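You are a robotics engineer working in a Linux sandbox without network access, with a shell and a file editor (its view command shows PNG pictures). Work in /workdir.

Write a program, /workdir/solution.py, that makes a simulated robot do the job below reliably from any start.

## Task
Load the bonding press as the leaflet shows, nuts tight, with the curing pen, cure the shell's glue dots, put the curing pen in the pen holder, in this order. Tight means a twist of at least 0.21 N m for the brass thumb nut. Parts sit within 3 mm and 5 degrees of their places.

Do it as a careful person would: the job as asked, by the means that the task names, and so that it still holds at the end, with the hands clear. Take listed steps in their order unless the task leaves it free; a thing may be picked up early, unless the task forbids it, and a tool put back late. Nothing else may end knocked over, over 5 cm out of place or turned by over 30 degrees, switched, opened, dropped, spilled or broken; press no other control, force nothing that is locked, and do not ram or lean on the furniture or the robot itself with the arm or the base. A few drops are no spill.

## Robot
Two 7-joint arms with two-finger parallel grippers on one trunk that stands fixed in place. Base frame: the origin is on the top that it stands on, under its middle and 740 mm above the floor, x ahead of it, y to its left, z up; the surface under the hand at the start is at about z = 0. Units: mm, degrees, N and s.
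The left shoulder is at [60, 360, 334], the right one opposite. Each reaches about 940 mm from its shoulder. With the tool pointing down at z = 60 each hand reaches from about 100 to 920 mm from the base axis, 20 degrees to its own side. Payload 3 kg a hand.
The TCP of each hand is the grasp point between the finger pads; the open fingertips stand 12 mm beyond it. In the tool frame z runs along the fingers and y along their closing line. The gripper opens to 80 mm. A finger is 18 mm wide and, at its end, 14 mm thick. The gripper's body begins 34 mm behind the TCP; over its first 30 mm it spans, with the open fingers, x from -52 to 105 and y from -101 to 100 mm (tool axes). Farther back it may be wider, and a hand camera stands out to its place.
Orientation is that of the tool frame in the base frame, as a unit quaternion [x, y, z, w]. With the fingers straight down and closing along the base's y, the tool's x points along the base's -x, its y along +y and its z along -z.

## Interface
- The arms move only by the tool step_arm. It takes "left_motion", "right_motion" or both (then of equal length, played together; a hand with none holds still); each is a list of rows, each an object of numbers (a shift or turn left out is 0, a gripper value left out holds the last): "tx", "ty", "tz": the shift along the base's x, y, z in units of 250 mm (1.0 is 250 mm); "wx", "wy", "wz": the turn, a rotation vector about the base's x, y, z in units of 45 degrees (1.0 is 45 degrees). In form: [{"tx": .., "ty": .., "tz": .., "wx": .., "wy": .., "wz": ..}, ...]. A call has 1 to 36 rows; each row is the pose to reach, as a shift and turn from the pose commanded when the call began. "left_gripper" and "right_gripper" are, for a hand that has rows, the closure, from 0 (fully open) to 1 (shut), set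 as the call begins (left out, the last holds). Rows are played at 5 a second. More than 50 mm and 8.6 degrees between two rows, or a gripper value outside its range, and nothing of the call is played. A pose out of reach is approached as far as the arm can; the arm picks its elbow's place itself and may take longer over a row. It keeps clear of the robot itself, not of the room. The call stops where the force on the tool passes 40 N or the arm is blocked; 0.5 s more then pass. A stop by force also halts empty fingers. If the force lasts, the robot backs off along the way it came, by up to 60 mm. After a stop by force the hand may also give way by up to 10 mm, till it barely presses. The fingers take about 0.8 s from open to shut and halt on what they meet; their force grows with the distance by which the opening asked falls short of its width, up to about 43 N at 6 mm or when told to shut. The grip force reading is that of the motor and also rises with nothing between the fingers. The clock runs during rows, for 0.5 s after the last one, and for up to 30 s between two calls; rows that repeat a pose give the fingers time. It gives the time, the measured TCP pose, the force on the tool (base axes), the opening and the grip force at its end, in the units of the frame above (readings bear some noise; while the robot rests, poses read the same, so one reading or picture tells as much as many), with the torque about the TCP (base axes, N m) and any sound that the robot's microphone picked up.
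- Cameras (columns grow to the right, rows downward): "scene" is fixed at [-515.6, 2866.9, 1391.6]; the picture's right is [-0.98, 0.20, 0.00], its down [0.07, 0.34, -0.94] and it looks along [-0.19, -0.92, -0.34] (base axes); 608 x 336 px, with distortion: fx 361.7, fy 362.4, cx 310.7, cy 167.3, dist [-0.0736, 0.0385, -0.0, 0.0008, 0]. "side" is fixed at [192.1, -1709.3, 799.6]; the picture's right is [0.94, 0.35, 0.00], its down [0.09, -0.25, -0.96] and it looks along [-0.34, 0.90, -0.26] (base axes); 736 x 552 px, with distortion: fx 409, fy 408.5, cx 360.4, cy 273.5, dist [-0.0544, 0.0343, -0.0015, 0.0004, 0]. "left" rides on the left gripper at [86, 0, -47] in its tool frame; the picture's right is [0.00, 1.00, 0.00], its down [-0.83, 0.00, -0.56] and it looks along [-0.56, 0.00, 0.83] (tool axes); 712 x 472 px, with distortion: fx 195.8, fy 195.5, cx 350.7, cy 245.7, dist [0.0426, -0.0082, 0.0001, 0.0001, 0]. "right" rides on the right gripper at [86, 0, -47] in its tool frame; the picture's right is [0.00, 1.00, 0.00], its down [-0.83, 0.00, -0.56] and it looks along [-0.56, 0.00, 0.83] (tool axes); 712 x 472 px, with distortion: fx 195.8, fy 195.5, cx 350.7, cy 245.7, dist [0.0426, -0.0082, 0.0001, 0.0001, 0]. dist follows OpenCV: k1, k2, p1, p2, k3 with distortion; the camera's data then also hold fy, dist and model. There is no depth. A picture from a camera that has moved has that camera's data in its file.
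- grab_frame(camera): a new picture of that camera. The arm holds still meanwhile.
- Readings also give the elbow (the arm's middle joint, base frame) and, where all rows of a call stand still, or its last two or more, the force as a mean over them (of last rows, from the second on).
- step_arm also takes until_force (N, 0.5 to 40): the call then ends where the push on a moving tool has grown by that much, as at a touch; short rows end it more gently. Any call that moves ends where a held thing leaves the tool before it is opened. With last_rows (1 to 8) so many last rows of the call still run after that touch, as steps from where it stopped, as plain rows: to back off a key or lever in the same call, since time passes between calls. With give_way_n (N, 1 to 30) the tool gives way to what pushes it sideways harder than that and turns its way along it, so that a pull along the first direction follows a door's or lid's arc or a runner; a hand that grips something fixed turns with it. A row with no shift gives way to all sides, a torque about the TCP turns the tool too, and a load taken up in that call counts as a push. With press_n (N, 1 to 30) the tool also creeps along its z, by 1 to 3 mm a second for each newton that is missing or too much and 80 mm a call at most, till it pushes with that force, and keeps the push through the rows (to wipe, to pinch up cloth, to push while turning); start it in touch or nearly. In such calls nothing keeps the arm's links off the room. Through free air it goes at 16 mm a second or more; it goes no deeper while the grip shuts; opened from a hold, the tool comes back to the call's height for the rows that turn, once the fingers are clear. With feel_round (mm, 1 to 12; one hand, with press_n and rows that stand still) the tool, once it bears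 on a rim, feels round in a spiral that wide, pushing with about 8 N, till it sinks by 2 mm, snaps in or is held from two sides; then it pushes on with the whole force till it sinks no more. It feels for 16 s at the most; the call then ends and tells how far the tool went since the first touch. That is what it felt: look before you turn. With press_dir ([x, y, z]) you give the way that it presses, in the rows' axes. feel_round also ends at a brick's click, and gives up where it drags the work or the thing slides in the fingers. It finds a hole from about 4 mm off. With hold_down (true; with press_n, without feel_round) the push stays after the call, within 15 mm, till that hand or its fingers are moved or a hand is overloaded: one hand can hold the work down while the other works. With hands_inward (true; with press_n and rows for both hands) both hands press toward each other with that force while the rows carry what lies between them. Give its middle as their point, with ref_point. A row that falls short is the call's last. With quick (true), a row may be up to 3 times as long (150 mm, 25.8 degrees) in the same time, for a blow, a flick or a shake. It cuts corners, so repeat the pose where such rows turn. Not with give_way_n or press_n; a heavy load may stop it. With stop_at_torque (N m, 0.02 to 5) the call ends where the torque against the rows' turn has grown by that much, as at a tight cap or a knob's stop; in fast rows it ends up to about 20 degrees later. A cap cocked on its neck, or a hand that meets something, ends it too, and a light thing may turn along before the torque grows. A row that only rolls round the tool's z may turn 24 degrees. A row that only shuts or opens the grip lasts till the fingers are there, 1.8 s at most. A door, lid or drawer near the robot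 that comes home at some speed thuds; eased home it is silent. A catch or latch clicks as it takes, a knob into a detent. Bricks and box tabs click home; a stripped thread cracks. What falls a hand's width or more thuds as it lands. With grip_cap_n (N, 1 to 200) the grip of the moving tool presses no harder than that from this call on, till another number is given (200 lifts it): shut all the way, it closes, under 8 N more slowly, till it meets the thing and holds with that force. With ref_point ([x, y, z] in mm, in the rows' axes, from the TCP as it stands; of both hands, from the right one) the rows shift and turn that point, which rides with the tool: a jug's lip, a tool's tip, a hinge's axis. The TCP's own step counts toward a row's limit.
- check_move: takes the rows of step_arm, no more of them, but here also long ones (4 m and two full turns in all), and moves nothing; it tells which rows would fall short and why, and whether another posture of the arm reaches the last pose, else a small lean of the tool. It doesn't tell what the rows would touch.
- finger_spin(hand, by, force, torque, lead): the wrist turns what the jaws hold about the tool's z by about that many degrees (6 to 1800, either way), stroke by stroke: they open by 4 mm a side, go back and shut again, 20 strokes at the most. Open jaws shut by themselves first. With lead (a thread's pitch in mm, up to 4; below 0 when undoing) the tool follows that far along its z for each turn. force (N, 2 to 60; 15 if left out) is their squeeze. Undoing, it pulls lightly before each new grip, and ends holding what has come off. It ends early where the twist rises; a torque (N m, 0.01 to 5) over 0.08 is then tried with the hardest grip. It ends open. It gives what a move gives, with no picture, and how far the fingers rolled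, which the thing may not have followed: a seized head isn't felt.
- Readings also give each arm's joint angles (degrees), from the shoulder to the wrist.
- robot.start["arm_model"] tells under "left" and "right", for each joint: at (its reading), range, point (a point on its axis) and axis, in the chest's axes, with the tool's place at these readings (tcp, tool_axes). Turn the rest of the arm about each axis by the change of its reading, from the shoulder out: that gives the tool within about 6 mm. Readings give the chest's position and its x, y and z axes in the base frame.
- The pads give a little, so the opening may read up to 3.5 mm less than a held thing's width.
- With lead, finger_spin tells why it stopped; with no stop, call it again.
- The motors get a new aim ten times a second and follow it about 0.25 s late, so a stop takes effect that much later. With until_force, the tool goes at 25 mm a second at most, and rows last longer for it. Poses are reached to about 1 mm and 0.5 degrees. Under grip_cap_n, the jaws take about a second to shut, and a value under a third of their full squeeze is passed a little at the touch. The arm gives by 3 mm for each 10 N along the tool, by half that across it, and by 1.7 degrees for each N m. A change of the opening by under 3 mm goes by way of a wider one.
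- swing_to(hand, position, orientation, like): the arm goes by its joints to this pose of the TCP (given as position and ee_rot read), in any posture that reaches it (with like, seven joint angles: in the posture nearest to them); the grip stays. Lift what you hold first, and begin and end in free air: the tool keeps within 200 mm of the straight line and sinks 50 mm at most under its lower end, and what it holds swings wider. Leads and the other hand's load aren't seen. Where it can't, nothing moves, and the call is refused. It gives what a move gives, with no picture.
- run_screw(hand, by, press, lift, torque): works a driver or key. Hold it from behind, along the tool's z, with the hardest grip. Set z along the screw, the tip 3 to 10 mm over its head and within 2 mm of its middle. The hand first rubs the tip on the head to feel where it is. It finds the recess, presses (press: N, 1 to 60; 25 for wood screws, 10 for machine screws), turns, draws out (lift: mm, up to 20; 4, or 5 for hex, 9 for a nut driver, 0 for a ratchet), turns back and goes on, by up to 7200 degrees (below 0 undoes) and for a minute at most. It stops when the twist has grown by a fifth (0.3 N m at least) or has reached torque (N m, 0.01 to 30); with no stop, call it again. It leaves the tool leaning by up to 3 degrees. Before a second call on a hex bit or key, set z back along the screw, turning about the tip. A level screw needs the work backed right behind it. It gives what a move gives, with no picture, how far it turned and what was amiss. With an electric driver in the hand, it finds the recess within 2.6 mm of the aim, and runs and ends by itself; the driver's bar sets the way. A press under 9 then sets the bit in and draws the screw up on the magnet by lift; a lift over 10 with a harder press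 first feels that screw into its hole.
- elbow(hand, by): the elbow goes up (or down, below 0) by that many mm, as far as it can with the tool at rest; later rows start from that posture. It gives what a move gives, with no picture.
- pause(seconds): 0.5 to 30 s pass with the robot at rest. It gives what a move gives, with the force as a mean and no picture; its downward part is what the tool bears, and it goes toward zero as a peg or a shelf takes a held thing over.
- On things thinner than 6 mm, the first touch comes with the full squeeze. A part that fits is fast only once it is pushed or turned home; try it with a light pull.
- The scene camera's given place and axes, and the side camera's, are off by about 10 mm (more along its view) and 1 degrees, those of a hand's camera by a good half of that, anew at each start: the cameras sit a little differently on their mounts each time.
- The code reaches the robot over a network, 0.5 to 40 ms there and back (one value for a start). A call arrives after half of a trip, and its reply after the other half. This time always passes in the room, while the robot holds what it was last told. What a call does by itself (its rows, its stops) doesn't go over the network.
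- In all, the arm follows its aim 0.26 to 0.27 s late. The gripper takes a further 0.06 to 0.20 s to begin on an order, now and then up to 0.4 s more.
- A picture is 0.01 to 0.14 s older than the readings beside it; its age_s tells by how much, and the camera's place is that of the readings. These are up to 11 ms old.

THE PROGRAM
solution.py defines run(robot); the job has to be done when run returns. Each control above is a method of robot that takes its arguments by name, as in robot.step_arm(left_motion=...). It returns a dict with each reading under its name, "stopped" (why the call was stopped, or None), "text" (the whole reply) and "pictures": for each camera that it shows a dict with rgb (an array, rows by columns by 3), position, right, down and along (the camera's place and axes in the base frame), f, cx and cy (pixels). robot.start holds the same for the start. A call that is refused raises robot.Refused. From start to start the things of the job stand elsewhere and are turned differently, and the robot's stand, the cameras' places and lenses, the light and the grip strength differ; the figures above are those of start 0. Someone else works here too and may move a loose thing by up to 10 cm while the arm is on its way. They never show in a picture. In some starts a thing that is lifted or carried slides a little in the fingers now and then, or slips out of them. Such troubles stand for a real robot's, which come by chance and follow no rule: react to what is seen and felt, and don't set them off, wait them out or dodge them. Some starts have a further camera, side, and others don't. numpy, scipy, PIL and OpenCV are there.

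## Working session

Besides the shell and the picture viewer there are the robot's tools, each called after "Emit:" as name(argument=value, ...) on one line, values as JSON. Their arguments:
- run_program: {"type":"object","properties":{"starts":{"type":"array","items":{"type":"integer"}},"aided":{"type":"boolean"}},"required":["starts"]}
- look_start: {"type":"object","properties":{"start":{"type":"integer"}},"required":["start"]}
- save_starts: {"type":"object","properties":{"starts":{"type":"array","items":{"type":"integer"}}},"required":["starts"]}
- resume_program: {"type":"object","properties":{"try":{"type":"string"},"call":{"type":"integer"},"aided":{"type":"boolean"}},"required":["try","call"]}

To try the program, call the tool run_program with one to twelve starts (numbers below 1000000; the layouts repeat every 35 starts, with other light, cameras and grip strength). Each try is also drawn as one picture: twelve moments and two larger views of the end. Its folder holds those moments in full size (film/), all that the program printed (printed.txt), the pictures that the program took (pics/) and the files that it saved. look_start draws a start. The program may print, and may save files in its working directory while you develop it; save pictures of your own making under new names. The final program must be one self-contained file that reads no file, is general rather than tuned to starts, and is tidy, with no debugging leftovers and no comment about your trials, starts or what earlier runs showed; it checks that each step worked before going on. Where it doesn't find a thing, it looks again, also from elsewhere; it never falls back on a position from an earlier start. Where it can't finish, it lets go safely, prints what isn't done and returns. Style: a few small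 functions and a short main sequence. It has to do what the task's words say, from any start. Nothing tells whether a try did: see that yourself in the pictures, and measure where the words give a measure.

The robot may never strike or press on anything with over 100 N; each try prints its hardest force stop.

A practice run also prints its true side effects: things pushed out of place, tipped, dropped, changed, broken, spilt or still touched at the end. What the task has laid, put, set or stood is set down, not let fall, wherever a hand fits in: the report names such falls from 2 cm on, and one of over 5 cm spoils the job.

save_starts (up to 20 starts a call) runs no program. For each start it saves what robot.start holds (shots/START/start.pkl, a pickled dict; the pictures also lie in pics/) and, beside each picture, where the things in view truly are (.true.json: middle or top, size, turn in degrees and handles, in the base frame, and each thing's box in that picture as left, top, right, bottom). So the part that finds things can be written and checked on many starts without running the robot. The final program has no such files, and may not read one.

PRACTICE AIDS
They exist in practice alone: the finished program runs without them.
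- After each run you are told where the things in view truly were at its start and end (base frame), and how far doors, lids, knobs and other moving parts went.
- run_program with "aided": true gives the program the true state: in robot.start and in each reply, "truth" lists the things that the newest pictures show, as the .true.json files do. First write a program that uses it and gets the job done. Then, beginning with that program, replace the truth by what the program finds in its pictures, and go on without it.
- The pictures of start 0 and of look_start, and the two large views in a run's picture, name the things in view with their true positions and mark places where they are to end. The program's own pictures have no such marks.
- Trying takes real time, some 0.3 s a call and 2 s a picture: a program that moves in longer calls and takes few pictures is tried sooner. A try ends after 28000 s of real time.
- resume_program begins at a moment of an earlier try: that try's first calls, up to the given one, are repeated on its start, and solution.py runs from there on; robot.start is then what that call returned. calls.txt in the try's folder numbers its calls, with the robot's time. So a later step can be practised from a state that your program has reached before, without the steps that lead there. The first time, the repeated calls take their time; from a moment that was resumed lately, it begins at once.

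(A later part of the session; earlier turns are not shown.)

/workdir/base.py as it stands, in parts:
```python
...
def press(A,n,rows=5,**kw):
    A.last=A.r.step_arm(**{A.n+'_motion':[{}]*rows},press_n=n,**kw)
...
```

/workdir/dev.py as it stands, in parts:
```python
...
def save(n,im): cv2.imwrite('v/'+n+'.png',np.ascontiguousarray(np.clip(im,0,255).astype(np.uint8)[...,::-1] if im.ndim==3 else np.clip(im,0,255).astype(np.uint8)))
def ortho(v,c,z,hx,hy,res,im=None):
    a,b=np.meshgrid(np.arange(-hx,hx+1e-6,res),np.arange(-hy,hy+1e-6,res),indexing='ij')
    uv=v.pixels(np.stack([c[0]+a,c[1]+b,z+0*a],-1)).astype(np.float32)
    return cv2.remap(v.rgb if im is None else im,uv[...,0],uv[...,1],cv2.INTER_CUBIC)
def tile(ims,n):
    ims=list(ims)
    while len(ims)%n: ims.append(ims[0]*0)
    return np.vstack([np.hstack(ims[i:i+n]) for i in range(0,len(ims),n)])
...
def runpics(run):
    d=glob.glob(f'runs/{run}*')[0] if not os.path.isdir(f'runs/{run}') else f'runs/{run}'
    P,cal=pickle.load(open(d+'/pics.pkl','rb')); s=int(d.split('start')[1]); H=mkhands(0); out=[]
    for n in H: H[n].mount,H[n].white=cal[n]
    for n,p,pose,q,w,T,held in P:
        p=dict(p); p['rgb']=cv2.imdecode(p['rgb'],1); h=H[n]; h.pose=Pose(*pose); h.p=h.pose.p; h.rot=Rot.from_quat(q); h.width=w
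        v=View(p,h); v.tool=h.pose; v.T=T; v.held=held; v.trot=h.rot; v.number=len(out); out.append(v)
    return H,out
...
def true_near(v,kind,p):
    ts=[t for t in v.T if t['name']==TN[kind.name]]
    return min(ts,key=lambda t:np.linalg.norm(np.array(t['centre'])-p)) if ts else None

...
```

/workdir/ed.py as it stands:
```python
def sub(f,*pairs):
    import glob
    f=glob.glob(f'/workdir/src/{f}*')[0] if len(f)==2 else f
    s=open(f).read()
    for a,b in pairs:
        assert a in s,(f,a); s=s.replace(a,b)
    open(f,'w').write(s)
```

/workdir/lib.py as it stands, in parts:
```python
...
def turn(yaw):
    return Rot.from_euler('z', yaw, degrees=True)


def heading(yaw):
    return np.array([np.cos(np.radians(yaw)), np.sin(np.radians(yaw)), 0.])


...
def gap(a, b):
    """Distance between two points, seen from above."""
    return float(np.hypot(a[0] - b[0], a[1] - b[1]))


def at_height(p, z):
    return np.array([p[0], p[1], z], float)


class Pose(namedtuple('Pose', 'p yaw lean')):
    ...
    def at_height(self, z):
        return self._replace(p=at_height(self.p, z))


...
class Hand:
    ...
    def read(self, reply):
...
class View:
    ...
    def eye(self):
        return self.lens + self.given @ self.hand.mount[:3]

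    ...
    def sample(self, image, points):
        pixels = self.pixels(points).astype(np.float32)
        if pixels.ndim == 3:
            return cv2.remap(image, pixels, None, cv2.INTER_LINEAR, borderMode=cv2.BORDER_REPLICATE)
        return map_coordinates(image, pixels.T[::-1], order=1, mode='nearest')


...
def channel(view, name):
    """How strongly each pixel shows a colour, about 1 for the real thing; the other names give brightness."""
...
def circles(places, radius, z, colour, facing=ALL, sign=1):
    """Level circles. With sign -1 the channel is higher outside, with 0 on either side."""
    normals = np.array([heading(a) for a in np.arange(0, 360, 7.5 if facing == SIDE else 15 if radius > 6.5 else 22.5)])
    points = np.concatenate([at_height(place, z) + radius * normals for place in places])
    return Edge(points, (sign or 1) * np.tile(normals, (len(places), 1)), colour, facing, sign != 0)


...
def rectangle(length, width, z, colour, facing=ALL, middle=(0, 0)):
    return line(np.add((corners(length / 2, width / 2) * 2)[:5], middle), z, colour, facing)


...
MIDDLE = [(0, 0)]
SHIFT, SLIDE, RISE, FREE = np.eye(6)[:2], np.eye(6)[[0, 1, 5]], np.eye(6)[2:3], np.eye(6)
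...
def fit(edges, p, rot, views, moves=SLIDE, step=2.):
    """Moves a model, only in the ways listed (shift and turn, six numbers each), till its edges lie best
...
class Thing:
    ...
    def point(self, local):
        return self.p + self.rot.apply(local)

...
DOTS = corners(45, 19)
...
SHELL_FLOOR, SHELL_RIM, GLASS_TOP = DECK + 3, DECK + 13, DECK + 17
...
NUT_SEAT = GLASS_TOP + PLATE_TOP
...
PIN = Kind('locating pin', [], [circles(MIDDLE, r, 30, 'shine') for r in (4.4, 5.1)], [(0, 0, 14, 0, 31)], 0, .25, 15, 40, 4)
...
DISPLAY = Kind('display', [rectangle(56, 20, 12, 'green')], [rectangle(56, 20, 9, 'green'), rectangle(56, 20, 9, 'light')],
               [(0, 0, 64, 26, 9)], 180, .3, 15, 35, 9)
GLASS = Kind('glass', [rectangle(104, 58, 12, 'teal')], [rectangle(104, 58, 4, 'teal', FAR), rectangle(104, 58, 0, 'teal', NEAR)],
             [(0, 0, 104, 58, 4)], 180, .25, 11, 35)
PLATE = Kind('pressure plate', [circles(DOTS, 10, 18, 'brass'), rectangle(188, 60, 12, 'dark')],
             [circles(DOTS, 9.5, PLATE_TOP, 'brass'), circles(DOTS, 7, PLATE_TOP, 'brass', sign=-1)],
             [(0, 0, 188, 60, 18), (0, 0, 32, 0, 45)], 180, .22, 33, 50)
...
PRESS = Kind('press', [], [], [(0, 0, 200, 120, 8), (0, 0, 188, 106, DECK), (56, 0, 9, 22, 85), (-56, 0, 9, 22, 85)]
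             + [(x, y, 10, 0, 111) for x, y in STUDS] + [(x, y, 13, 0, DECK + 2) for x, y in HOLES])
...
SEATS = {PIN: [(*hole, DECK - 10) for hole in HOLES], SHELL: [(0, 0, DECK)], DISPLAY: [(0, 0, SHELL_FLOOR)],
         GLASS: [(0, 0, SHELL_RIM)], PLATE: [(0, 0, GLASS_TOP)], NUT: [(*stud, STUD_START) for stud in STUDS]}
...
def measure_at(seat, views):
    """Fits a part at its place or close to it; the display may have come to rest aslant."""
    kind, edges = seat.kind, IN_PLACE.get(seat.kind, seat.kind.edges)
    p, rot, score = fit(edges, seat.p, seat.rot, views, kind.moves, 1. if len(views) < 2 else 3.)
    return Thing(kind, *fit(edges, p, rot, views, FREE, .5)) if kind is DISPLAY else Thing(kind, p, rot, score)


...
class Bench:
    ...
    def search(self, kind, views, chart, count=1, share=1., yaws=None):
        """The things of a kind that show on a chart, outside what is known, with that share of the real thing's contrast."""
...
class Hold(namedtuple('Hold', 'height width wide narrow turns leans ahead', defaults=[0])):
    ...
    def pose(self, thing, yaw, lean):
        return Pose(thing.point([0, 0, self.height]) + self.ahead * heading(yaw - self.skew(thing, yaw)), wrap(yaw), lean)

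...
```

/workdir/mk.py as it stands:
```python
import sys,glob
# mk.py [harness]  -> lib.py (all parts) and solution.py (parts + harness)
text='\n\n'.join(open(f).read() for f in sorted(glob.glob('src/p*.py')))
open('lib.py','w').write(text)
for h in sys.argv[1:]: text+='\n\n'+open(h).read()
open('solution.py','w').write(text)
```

View /workdir/v/a.png

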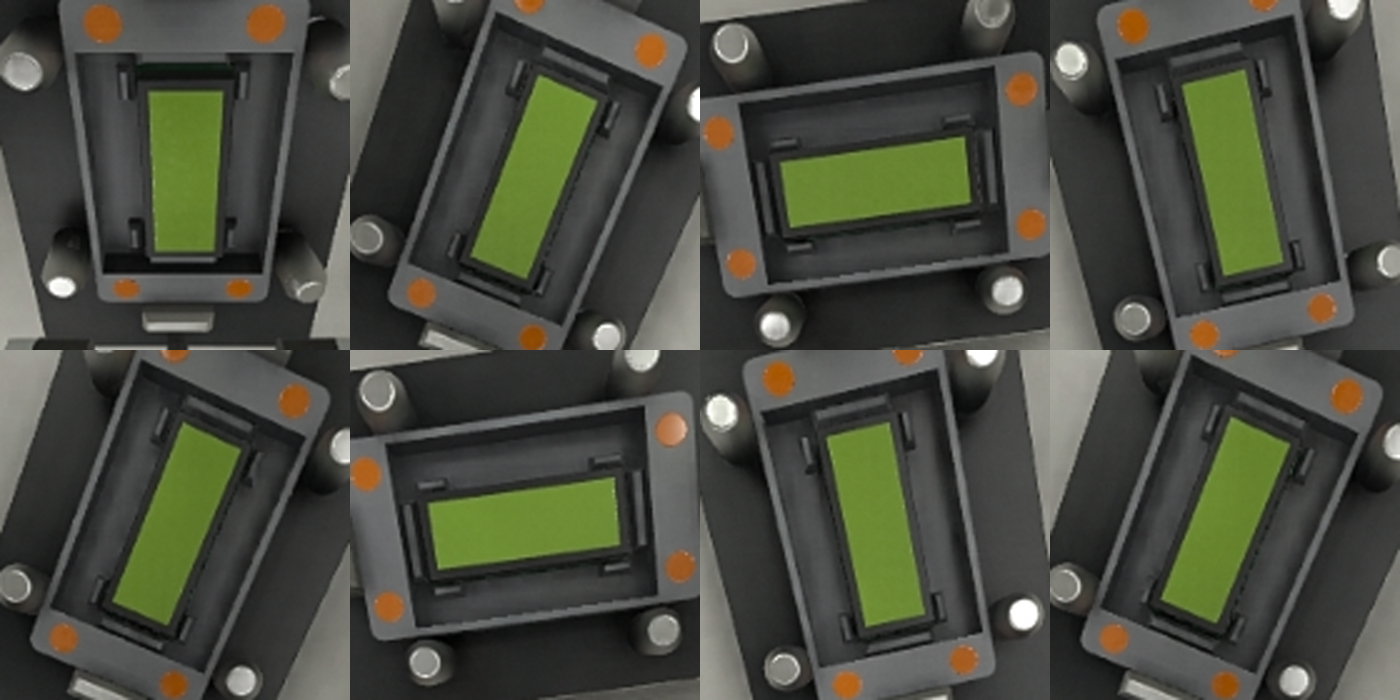

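```bash
cd /workdir && ls runs | tail -80 | tr '\n' ' '; grep -h -- "-> <display.* off " runs/04[2-7]*/log.txt | sed 's/^ *[0-9]* *-> <display \[[^]]*\]//' | cut -c1-150
```

```text
031_start21 031_start22 031_start23 031_start24 031_start25 031_start26 031_start32 031_start4 032_start32 033_start32 034_start32 035_start12 035_start14 035_start17 035_start27 035_start28 035_start29 035_start30 035_start31 035_start34 036_start32 036_start33 037_start32 037_start33 038_start35 038_start36 038_start37 038_start38 038_start39 038_start40 038_start41 038_start42 038_start44 038_start56 039_start36 039_start38 039_start40 039_start44 040_start46 040_start47 040_start48 040_start49 041_start32 041_start33 042_start32 042_start33 043_start32 043_start33 044_start32 044_start33 045_start70 045_start71 045_start72 045_start73 045_start75 045_start76 045_start77 045_start78 045_start79 045_start91 046_start80 046_start81 046_start82 046_start83 046_start84 046_start85 046_start86 046_start87 046_start88 046_start89 047_start100 047_start90 047_start92 047_start93 047_start94 047_start95 047_start96 047_start97 047_start98 047_start99  y91.2 t3.4 s0.51 m0.00> off [ 0.5 -2.8 -3.5] TRUE[275.0, 50.0, 72.0] y91.0 t0 z[67.0, 76.0]
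 y90.8 t4.4 s0.59 m0.00> off [1.  0.  0.1] TRUE[275.0, 50.0, 72.0] y91.0 t0 z[67.0, 76.0]
 y90.4 t4.7 s0.58 m0.00> off [ 1.  -0.2  0.1] TRUE[275.0, 50.0, 72.0] y91.0 t0 z[67.0, 76.0]
 y90.4 t1.0 s0.57 m0.00> off [-1.1  0.4  0. ] TRUE[274.0, 50.0, 72.0] y91.0 t0 z[67.0, 76.0]
 y89.6 t2.3 s0.52 m0.00> off [ 0.2 -1.9 -1.9] TRUE[275.0, -50.0, 72.0] y89.0 t0 z[67.0, 76.0]
 y89.5 t1.0 s0.57 m0.00> off [-0.2 -0.4 -0.1] TRUE[275.0, -50.0, 72.0] y89.0 t0 z[67.0, 76.0]
 y91.2 t2.7 s0.59 m0.00> off [-0.4  2.5 -3.1] TRUE[275.0, -50.0, 72.0] y91.0 t0 z[67.0, 76.0]
 y91.1 t2.3 s0.61 m0.00> off [0.1 0.2 0.1] TRUE[275.0, -50.0, 72.0] y91.0 t0 z[67.0, 76.0]
 y89.8 t3.5 s0.53 m0.00> off [ 0.4 -1.9 -3.1] TRUE[275.0, 51.0, 72.0] y-90.0 t0 z[67.0, 76.0]
 y89.8 t2.0 s0.60 m0.00> off [ 0.5  0.9 -0.6] TRUE[275.0, 51.0, 72.0] y-90.0 t0 z[67.0, 76.0]
 y90.2 t3.5 s0.57 m0.00> off [ 0.2  3.8 -4.5] TRUE[275.0, 51.0, 72.0] y-90.0 t0 z[67.0, 76.0]
 y90.2 s0.58 m0.00> off [ 0.2  0.6 -0.4] TRUE[275.0, 51.0, 72.0] y-90.0 t0 z[67.0, 76.0]
 y90.8 t2.5 s0.49 m0.00> off [ 0.1  1.9 -2.2] TRUE[275.0, 100.0, 72.0] y-89.0 t0 z[67.0, 76.0]
 y91.0 t1.4 s0.55 m0.00> off [ 0.3  0.1 -0.4] TRUE[275.0, 100.0, 72.0] y-89.0 t0 z[67.0, 76.0]
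 y89.8 t2.5 s0.55 m0.00> off [-0.9 -3.2 -3.4] TRUE[274.0, 49.0, 72.0] y90.0 t0 z[67.0, 76.0]
 y89.8 t2.6 s0.58 m0.00> off [-0.8 -0.4 -1.6] TRUE[274.0, 49.0, 72.0] y90.0 t0 z[67.0, 76.0]
 y90.0 t3.9 s0.61 m0.00> off [ 0.1  4.2 -4.6] TRUE[225.0, 101.0, 72.0] y-90.0 t0 z[67.0, 76.0]
 y90.3 t6.7 s0.63 m0.00> off [ 0.9  0.6 -1.6] TRUE[225.0, 101.0, 72.0] y-90.0 t0 z[67.0, 76.0]
 y90.3 t7.2 s0.65 m0.00> off [ 0.1  0.4 -0.2] TRUE[224.0, 101.0, 72.0] y-90.0 t0 z[67.0, 76.0]
 y90.2 t3.4 s0.62 m0.00> off [-0.6 -0.1 -1. ] TRUE[224.0, 100.0, 72.0] y-90.0 t0 z[67.0, 76.0]
 y91.0 t3.2 s0.64 m0.00> off [ 0.1  2.6 -3.5] TRUE[275.0, 50.0, 72.0] y-89.0 t0 z[67.0, 76.0]
 y91.1 t1.9 s0.63 m0.00> off [ 0.2 -0.6 -1.1] TRUE[275.0, 50.0, 72.0] y-89.0 t0 z[67.0, 76.0]
 y90.0 t3.0 s0.64 m0.00> off [-0.5  1.6 -2.8] TRUE[225.0, -1.0, 72.0] y-90.0 t0 z[67.0, 76.0]
 y90.0 s0.62 m0.00> off [-0.4 -0.6  0.2] TRUE[225.0, -1.0, 72.0] y-90.0 t0 z[67.0, 76.0]
 y117.1 t19.9 s0.56 m0.00> off [ 11.3 -16.1  10. ] TRUE[234.0, 134.0, 81.0] y117.0 t18 z[67.0, 95.0]
 y103.8 t9.9 s0.56 m0.00> off [-1.  -7.1  5.5] TRUE[223.0, 143.0, 77.0] y104.0 t9 z[67.0, 87.0]
 y104.7 t8.7 s0.55 m0.00> off [-0.2 -7.1  4.8] TRUE[225.0, 144.0, 77.0] y105.0 t9 z[67.0, 87.0]
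 y105.4 t8.0 s0.54 m0.00> off [ 1.4 -6.6  4.2] TRUE[226.0, 144.0, 77.0] y105.0 t9 z[67.0, 87.0]
 y89.3 t2.7 s0.52 m0.00> off [-0.9  3.5 -3.2] TRUE[224.0, 151.0, 72.0] y89.0 t0 z[67.0, 76.0]
 y89.7 t3.5 s0.59 m0.00> off [-0.3  0.7 -0.6] TRUE[224.0, 151.0, 72.0] y89.0 t0 z[67.0, 76.0]
 y89.5 t4.7 s0.59 m0.00> off [-0.2 -4.5 -5.6] TRUE[274.0, -50.0, 72.0] y-90.0 t0 z[67.0, 76.0]
 y89.6 t6.6 s0.63 m0.00> off [ 0.5 -0.2  0. ] TRUE[274.0, -50.0, 72.0] y-90.0 t0 z[67.0, 76.0]
 y90.0 t0.8 s0.61 m0.00> off [-1.6 -0.8 -0.4] TRUE[273.0, -51.0, 72.0] y-90.0 t0 z[67.0, 76.0]
 y90.0 t3.0 s0.53 m0.00> off [ 0.4 -2.5 -3.2] TRUE[276.0, -49.0, 72.0] y90.0 t0 z[67.0, 76.0]
 y89.8 t1.6 s0.59 m0.00> off [ 0.7  0.8 -0.6] TRUE[276.0, -49.0, 72.0] y90.0 t0 z[67.0, 76.0]
 y89.5 t1.1 s0.52 m0.00> off [-0.8 -0.9  0. ] TRUE[274.0, -51.0, 72.0] y-91.0 t0 z[67.0, 76.0]
 y89.8 t2.0 s0.52 m0.00> off [-1.2 -1.2 -2.6] TRUE[274.0, -149.0, 72.0] y-90.0 t0 z[67.0, 76.0]
 y89.8 t3.8 s0.57 m0.00> off [-1.1  0.9 -1.6] TRUE[274.0, -149.0, 72.0] y-90.0 t0 z[67.0, 76.0]
 y90.0 t0.5 s0.61 m0.00> off [ 0.5  0.4 -0.4] TRUE[275.0, 51.0, 72.0] y90.0 t0 z[67.0, 76.0]
 y90.6 t3.6 s0.61 m0.00> off [-0.1  0.7 -1.8] TRUE[225.0, -100.0, 72.0] y-89.0 t0 z[67.0, 76.0]
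 y90.2 t2.5 s0.50 m0.00> off [ 1.  -2.9 -3.2] TRUE[276.0, -150.0, 72.0] y90.0 t0 z[67.0, 76.0]
 y89.9 t2.9 s0.59 m0.00> off [ 1.1  0.1 -1.2] TRUE[276.0, -150.0, 72.0] y90.0 t0 z[67.0, 76.0]
 y90.7 t2.6 s0.50 m0.00> off [-0.1 -2.1 -3.1] TRUE[225.0, 0.0, 72.0] y90.0 t0 z[67.0, 76.0]
 y90.4 t1.5 s0.50 m0.00> off [0.2 0.1 1. ] TRUE[225.0, 0.0, 72.0] y90.0 t0 z[67.0, 76.0]
 y90.7 t3.9 s0.50 m0.00> off [-0.5 -2.9 -4. ] TRUE[275.0, -150.0, 72.0] y-89.0 t0 z[67.0, 76.0]
 y90.4 t3.0 s0.55 m0.00> off [0.  0.2 0. ] TRUE[275.0, -150.0, 72.0] y-89.0 t0 z[67.0, 76.0]
 y90.2 t4.2 s0.57 m0.00> off [ 2.  -4.5 -4.2] TRUE[277.0, -151.0, 72.0] y90.0 t0 z[67.0, 76.0]
 y90.0 t6.6 s0.56 m0.00> off [ 2.9 -0.8  0.4] TRUE[277.0, -151.0, 72.0] y90.0 t0 z[67.0, 76.0]
 y89.6 t8.9 s0.58 m0.00> off [ 1.  -0.8  0.9] TRUE[275.0, -151.0, 72.0] y90.0 t0 z[67.0, 76.0]
 y89.6 t9.1 s0.59 m0.00> off [ 0.  -0.5  0.9] TRUE[274.0, -151.0, 72.0] y90.0 t0 z[67.0, 76.0]
 y89.6 t8.4 s0.57 m0.00> off [0.3 0.2 1. ] TRUE[274.0, -150.0, 72.0] y90.0 t0 z[67.0, 76.0]
 y90.5 t1.7 s0.57 m0.00> off [-0.4 -2.2 -2. ] TRUE[275.0, -151.0, 72.0] y-90.0 t0 z[67.0, 76.0]
 y89.9 t4.1 s0.59 m0.00> off [ 0.4 -0.5 -0.5] TRUE[275.0, -151.0, 72.0] y-90.0 t0 z[67.0, 76.0]
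 y90.2 t2.6 s0.62 m0.00> off [-0.1  0.6 -0.9] TRUE[275.0, -150.0, 72.0] y-90.0 t0 z[67.0, 76.0]
 y90.8 t3.1 s0.53 m0.00> off [-0.4  1.1 -2.4] TRUE[275.0, 150.0, 72.0] y91.0 t0 z[67.0, 76.0]
 y90.7 t0.9 s0.55 m0.00> off [-0.6 -0.4  0.1] TRUE[275.0, 150.0, 72.0] y91.0 t0 z[67.0, 76.0]
 y90.5 t2.6 s0.54 m0.00> off [-0.2  1.2 -2.5] TRUE[275.0, 0.0, 72.0] y90.0 t0 z[67.0, 76.0]
 y90.4 t2.0 s0.58 m0.00> off [-0.1 -0.1  0.4] TRUE[275.0, 0.0, 72.0] y90.0 t0 z[67.0, 76.0]
 y89.7 t3.7 s0.55 m0.00> off [ 0.  -3.4 -3.6] TRUE[275.0, -51.0, 72.0] y-90.0 t0 z[67.0, 76.0]
 y89.6 s0.62 m0.00> off [ 0.  -0.8  0. ] TRUE[275.0, -51.0, 72.0] y-90.0 t0 z[67.0, 76.0]
 y90.2 t2.6 s0.52 m0.00> off [ 0.4  1.8 -2.8] TRUE[275.0, 100.0, 72.0] y90.0 t0 z[67.0, 76.0]
 y90.3 t0.5 s0.56 m0.00> off [ 0.4 -0.4 -0.2] TRUE[275.0, 100.0, 72.0] y90.0 t0 z[67.0, 76.0]
 y90.2 t3.0 s0.52 m0.00> off [ 1.8 -3.6 -4. ] TRUE[277.0, -150.0, 72.0] y90.0 t0 z[67.0, 76.0]
 y90.0 t2.3 s0.57 m0.00> off [ 1.8  0.1 -1. ] TRUE[277.0, -150.0, 72.0] y90.0 t0 z[67.0, 76.0]
```

```bash
cd /workdir && cat > t_disp.py <<'E'
from dev import *
import re
def cases():
    out=[]
    for d in sorted(glob.glob('runs/04[567]_*')):
        try: H,V=runpics(os.path.basename(d))
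        except Exception as e: continue
        m=re.search(r'<press \[([^]]*)\] y([-\d.]*)',open(d+'/log.txt').read())
        if not m: continue
        p=np.array(m.group(1).split(),float); press=Thing(PRESS,p,turn(float(m.group(2))))
        seat=Thing(DISPLAY,press.point(SEATS[DISPLAY][0]),press.rot)
        grp=[]
        for v in V:
            t=true_near(v,DISPLAY,seat.p); g=true_near(v,GLASS,seat.p)
            ok=t and gap(t['centre'],seat.p)<25 and not v.held and gap(v.eye,seat.p)<130 and v.eye[2]<260 and not (g and gap(g['centre'],seat.p)<30)
            if ok: grp.append((v,t))
        out.append((os.path.basename(d),seat,grp))
    return out
E
python -u - <<E
from t_disp import *
C=cases()
res=[]
for name,seat,grp in C:
    for v,t in grp[:4]:
        if t['tilt']>0: continue
        p,rot,s=fit(DISPLAY.edges,seat.p,seat.rot,[v],SLIDE,1.)
        th=Thing(DISPLAY,p,rot); row=[]
        for ch in ('green','light'):
            im=channel(v,ch)
            for ax,half,oth in ((1,10,24),(0,28,7)):
                w=0
                for sg in (1,-1):
                    d=np.arange(-2,2.01,.05); o=np.linspace(-oth,oth,15)
                    P=np.zeros((len(d),len(o),3)); P[...,ax]=sg*(half+d[:,None]); P[...,1-ax]=o; P[...,2]=9
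                    prof=v.sample(im,th.point(P.reshape(-1,3)).reshape(P.shape)).mean(1)
                    g=-np.gradient(prof); g=np.maximum(g-g.max()*.3,0); w+=half+(g@d)/g.sum()
                row.append(w)
        res.append(row+[v.pose.lean])
    print(name,len(grp),np.round(np.mean(res[-3:],0),2))
res=np.array(res); print(res.mean(0),res.std(0))
E
```

```text
045_start70 10 [19.19 56.24 19.16 56.21 25.03]
045_start71 0 [19.19 56.24 19.16 56.21 25.03]
045_start72 4 [19.24 56.19 19.22 56.15 24.96]
045_start73 4 [19.28 56.33 19.2  56.29 24.95]
045_start75 4 [19.35 56.4  19.38 56.37 25.17]
045_start76 4 [19.17 56.14 19.09 56.05 25.02]
045_start77 0 [19.17 56.14 19.09 56.05 25.02]
045_start78 4 [19.46 56.43 19.41 56.4  25.  ]
045_start79 4 [19.25 56.28 19.2  56.25 25.07]
045_start91 10 [19.19 56.2  19.11 56.12 25.06]
046_start80 4 [19.07 56.07 19.   55.98 25.  ]
046_start81 11 [19.18 56.25 19.13 56.18 25.11]
046_start82 21 [19.18 56.25 19.13 56.18 25.11]
046_start83 7 [19.11 56.15 19.1  56.14 25.07]
046_start84 4 [19.3  56.42 19.24 56.37 24.97]
046_start85 3 [19.52 56.53 19.54 56.67 25.02]
046_start86 4 [19.26 56.2  19.16 56.14 24.92]
046_start87 0 [19.26 56.2  19.16 56.14 24.92]
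046_start88 3 [19.15 56.1  19.09 56.02 24.99]
046_start89 3 [19.17 56.1  19.03 56.04 24.93]
047_start100 4 [19.36 56.34 19.29 56.27 25.01]
047_start90 4 [19.31 56.32 19.28 56.3  24.96]
047_start92 4 [19.32 56.37 19.25 56.3  25.07]
047_start93 29 [19.1  56.11 19.04 56.07 25.07]
047_start94 7 [19.28 56.3  19.28 56.2  25.  ]
047_start95 4 [19.29 56.25 19.25 56.09 25.18]
047_start96 4 [19.35 56.31 19.33 56.36 25.07]
047_start97 4 [19.16 56.18 19.12 56.08 25.08]
047_start98 4 [19.32 56.27 19.29 56.25 25.03]
047_start99 4 [19.19 56.18 19.11 56.08 25.1 ]
[19.24 56.26 19.2  56.25 19.34] [ 0.12  0.13  0.12  0.19 10.49]
```

```bash
cd /workdir && python - <<E
from ed import sub
sub('p3',("[rectangle(56, 20, 9, 'green'), rectangle(56, 20, 9, 'light')],","[rectangle(56.2, 19.2, 9, colour) for colour in ('green', 'light')],"))
E
python mk.py h_log.py && python -u - <<E
from t_disp import *
C=cases()
for name,seat,grp in C:
    if not grp: continue
    row=[]
    sets=[grp[:1]]+[grp[k:k+3] for k in range(1,len(grp)-2,3)][:4]
    for g in sets:
        r=measure_at(seat,[v for v,t in g]); t=g[0][1]
        row.append(f"{r.p-seat.p} t{r.tilt:.1f}/{t['tilt']}".replace('  ',' '))
    print(name[4:],' | '.join(row))
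E
```

```text
start70 [0.38 0.5 1. ] t0.7/0 | [ 0.38 -0.19 0.5 ] t0.3/0 | [ 0.38 -0.31 0.5 ] t0.6/0 | [-0.94 0.19 0.38] t0.2/0
start72 [ 0.38 -0.12 0.38] t0.3/0 | [-0.38 -0.38 0. ] t0.0/0
start73 [-0.38 0.12 0. ] t0.2/0 | [-0.19 0.31 0.62] t0.8/0
start75 [0.25 0.38 0.12] t0.5/0 | [0.38 0.75 0. ] t0.5/0
start76 [ 0.38 0.38 -0.12] t0.3/0 | [0.38 0.69 0.38] t1.0/0
start78 [ 0.12 -1.38 2.5 ] t0.5/0 | [0.19 0.19 0.25] t0.3/0
start79 [-1.  -0.38 0.38] t0.6/0 | [-0.75 -0.56 -1. ] t0.7/0
start91 [0.12 0.88 0. ] t0.5/0 | [ 0.19 0.75 -1.25] t1.7/0 | [-0.94 0.69 0.38] t0.5/0 | [-0.75 0.31 0. ] t0.9/0
start80 [-0.12 -0.62 0.75] t0.2/0 | [ 0.19 -0.56 -0.5 ] t0.5/0
start81 [-0.5 -0.25 -0.25] t0.8/0 | [-0.38 -0.44 0.75] t1.0/0 | [-1.5 -0.56 0. ] t0.7/0 | [-1.31 -0.12 0.62] t0.8/0
start82 [ 7.38 -17.38  0.75] t2.3/18 | [ 3.56 -6.25 2.88] t8.2/18 | [-2.62 -7.44 5.62] t9.6/9 | [-0.75 -7.  5.25] t11.0/9 | [ 0.94 -6.81 5.25] t12.3/9
start83 [-0.25 -0.5 -0.38] t0.5/0 | [-0.38 -0.44 0.38] t1.2/0 | [-1.5 -0.88 0. ] t0.9/0
start84 [0.38 0.25 0.5 ] t0.7/0 | [0.56 0.62 0.25] t0.2/0
start85 [-0.88 -0.38 2.25] t2.8/0
start86 [-1.25 0.75 0. ] t0.0/0 | [-1.31 0.81 -0.88] t1.6/0
start88 [0.5 0.38 0.25] t0.0/0
start89 [-0.25 0.25 0. ] t0.6/0
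start100 [ 1.  -0.25 0.12] t0.2/0 | [ 1.12 -0.06 -0.25] t1.0/0
start90 [-0.12 0.75 0.5 ] t0.3/0 | [-0.19 -0.12 1.38] t1.9/0
start92 [-0.5  0.25 0.25] t0.7/0 | [-0.38 -0.06 0.75] t0.6/0
start93 [ 1.88 -1.  0.38] t0.2/0 | [ 2.06 -1.  0.88] t1.5/0 | [-0.25 -0.88 1.12] t1.3/0 | [-1.31 -0.62 1.12] t1.4/0 | [-0.94 0.19 1. ] t2.0/0
start94 [-0.38 -0.75 0. ] t0.5/0 | [-0.19 -0.75 0.5 ] t0.9/0 | [-0.38 0.19 0. ] t0.3/0
start95 [-0.5 -1.38 1. ] t0.8/0 | [-0.56 -0.19 0.62] t0.5/0
start96 [-0.25 -0.87 0.25] t0.0/0 | [-0.56 0.  1. ] t1.1/0
start97 [ 0. -1. 0.] t0.5/0 | [ 0.  -0.75 0. ] t0.3/0
start98 [ 0.5 -0.62 0.38] t0.0/0 | [ 0.38 -0.25 0.25] t0.3/0
start99 [ 1.88 -0.38 0. ] t0.3/0 | [ 1.69 -0.19 0. ] t0.5/0
```

```bash
cd /workdir && python - <<'E'
from ed import sub
sub('p3',("""    return (thing.score > (.6 if thing.kind is PIN else thing.kind.sure / 2) and np.linalg.norm(thing.p - seat.p) < 2.5
            and np.degrees((thing.rot * seat.rot.inv()).magnitude()) < 4)""",
"""    return (thing.score > (.6 if thing.kind is PIN else thing.kind.sure / 2) and gap(thing.p, seat.p) < 2.5
            and abs(thing.p[2] - seat.p[2]) < 2 and np.degrees((thing.rot * seat.rot.inv()).magnitude()) < 4)"""))
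E
cat > t_pale.py <<'E'
from dev import *
import re
EYELET=[circles(MIDDLE, 9.5, 0, 'brass'), circles(MIDDLE, 7, 0, 'brass', sign=-1)]
def redness(view,p,radii=(0,1.5,3,6.2,6.7)):
    p=fit(EYELET,at_height(p,NUT_SEAT),turn(0),[view],SHIFT,1.)[0]
    points=p+np.multiply.outer(radii,[heading(a) for a in range(0,360,10)])
    return np.log(view.sample(np.float32(view.rgb),points).mean(1))@[1,-.5,-.5]
def cases():
    for d in sorted(glob.glob('runs/04[5-9]_*')+glob.glob('runs/05*')):
        try: H,V=runpics(os.path.basename(d))
        except Exception as e: continue
        m=re.search(r'<press \[([^]]*)\] y([-\d.]*)',open(d+'/log.txt').read())
        if not m: continue
        press=Thing(PRESS,np.array(m.group(1).split(),float),turn(float(m.group(2))))
        for dot in DOTS:
            p=press.point([*dot,SHELL_RIM])
            vs=[v for v in V if not v.held and gap(v.eye,p)<22 and abs(v.eye[2]-p[2]-125)<14 and (t:=true_near(v,PLATE,press.p)) and gap(t['centre'],press.p)<4]
            if len(vs)>1: yield os.path.basename(d),dot,p,vs
E
python mk.py h_log.py; python -u - <<E
from t_pale import *
last=None
for name,dot,p,vs in cases():
    r=[redness(v,p) for v in vs]
    if name!=last: print(); print(name[4:],end=' '); last=name
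    print('|',' '.join(f'{(r[0]-x).mean():.3f}' for x in r[1:]),end=' ')
E
```

```text
start70 | 0.156 | 0.150 | 0.137 | 0.162 
start73 | 0.114 | 0.075 | 0.071 | 0.110 
start76 | 0.160 | 0.123 | 0.126 | 0.156 
start78 | 0.105 | 0.075 | 0.083 | 0.097 
start79 | 0.103 | 0.073 | 0.104 | 0.152 
start91 | 0.154 | 0.138 | 0.137 | 0.160 
start100 | 0.140 | 0.095 | 0.077 0.071 0.071 | 0.113 
start90 | 0.108 | 0.100 | 0.100 | 0.097 
start92 | 0.117 | 0.080 | 0.015 0.015 0.013 | 0.080 
start94 | 0.097 | 0.067 | 0.017 | 0.032 
start95 | 0.153 | 0.144 | 0.118 | 0.131 
start96 | 0.137 | 0.097 | 0.093 | 0.152 
start97 | 0.125 | 0.104 | 0.094 | 0.119 
start98 | 0.147 | 0.109 | 0.122 | 0.163 
start99 | 0.142 | 0.142 | 0.025 0.025 0.029 | 0.052 
```

```bash
cd /workdir && python -u - <<E
from t_pale import *
ims=[]
for name,dot,p,vs in cases():
    if name[-2:] in ('92','94','99') and dot in (DOTS[0],DOTS[2],DOTS[3]):
        print(name,dot,vs[0].hand.name,vs[0].pose.p,round(vs[0].pose.yaw),round(vs[0].pose.lean),(vs[0].eye-p), redness(vs[0],p)-redness(vs[1],p))
        for v in vs[:2]: ims.append(np.clip(ortho(v,p,NUT_SEAT,14,14,.125)*1.5,0,255))
save('a',tile(ims,6))
E
```

```text
047_start92 (45, 19) left [ 286.5 -176.2  139.5] -67 10 [  3.03  -2.09 127.21] [0.06 0.1  0.05 0.15 0.21]
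047_start92 (-45, -19) right [ 357.2 -150.5  140.9] 35 10 [ -4.11   2.97 123.09] [ 0.   -0.01 -0.    0.05  0.04]
047_start92 (-45, 19) right [ 314.5 -146.3  139.7] 40 10 [ -5.01   2.31 122.48] [0.05 0.06 0.04 0.13 0.12]
047_start94 (45, 19) left [ 286.4 -175.9  139.8] -67 10 [  0.5  -1.3 128.8] [0.07 0.05 0.04 0.14 0.19]
047_start94 (-45, -19) right [ 358.1 -151.9  141.1] 35 10 [ -3.37  -7.79 131.29] [0.02 0.02 0.02 0.03 0.  ]
047_start94 (-45, 19) right [ 314.3 -144.9  140.5] 40 10 [ -3.69  -5.94 131.85] [0.03 0.03 0.02 0.03 0.05]
047_start99 (45, 19) left [ 284.7 -175.6  140.2] -67 10 [  6.61   0.99 118.29] [0.07 0.09 0.05 0.19 0.31]
047_start99 (-45, -19) right [ 355. -149.  142.] 35 10 [ -2.84   5.27 129.81] [-0.    0.    0.02  0.05  0.06]
047_start99 (-45, 19) right [ 315.9 -145.7  139.9] 40 10 [  0.42   2.45 127.74] [0.03 0.03 0.02 0.07 0.11]
```

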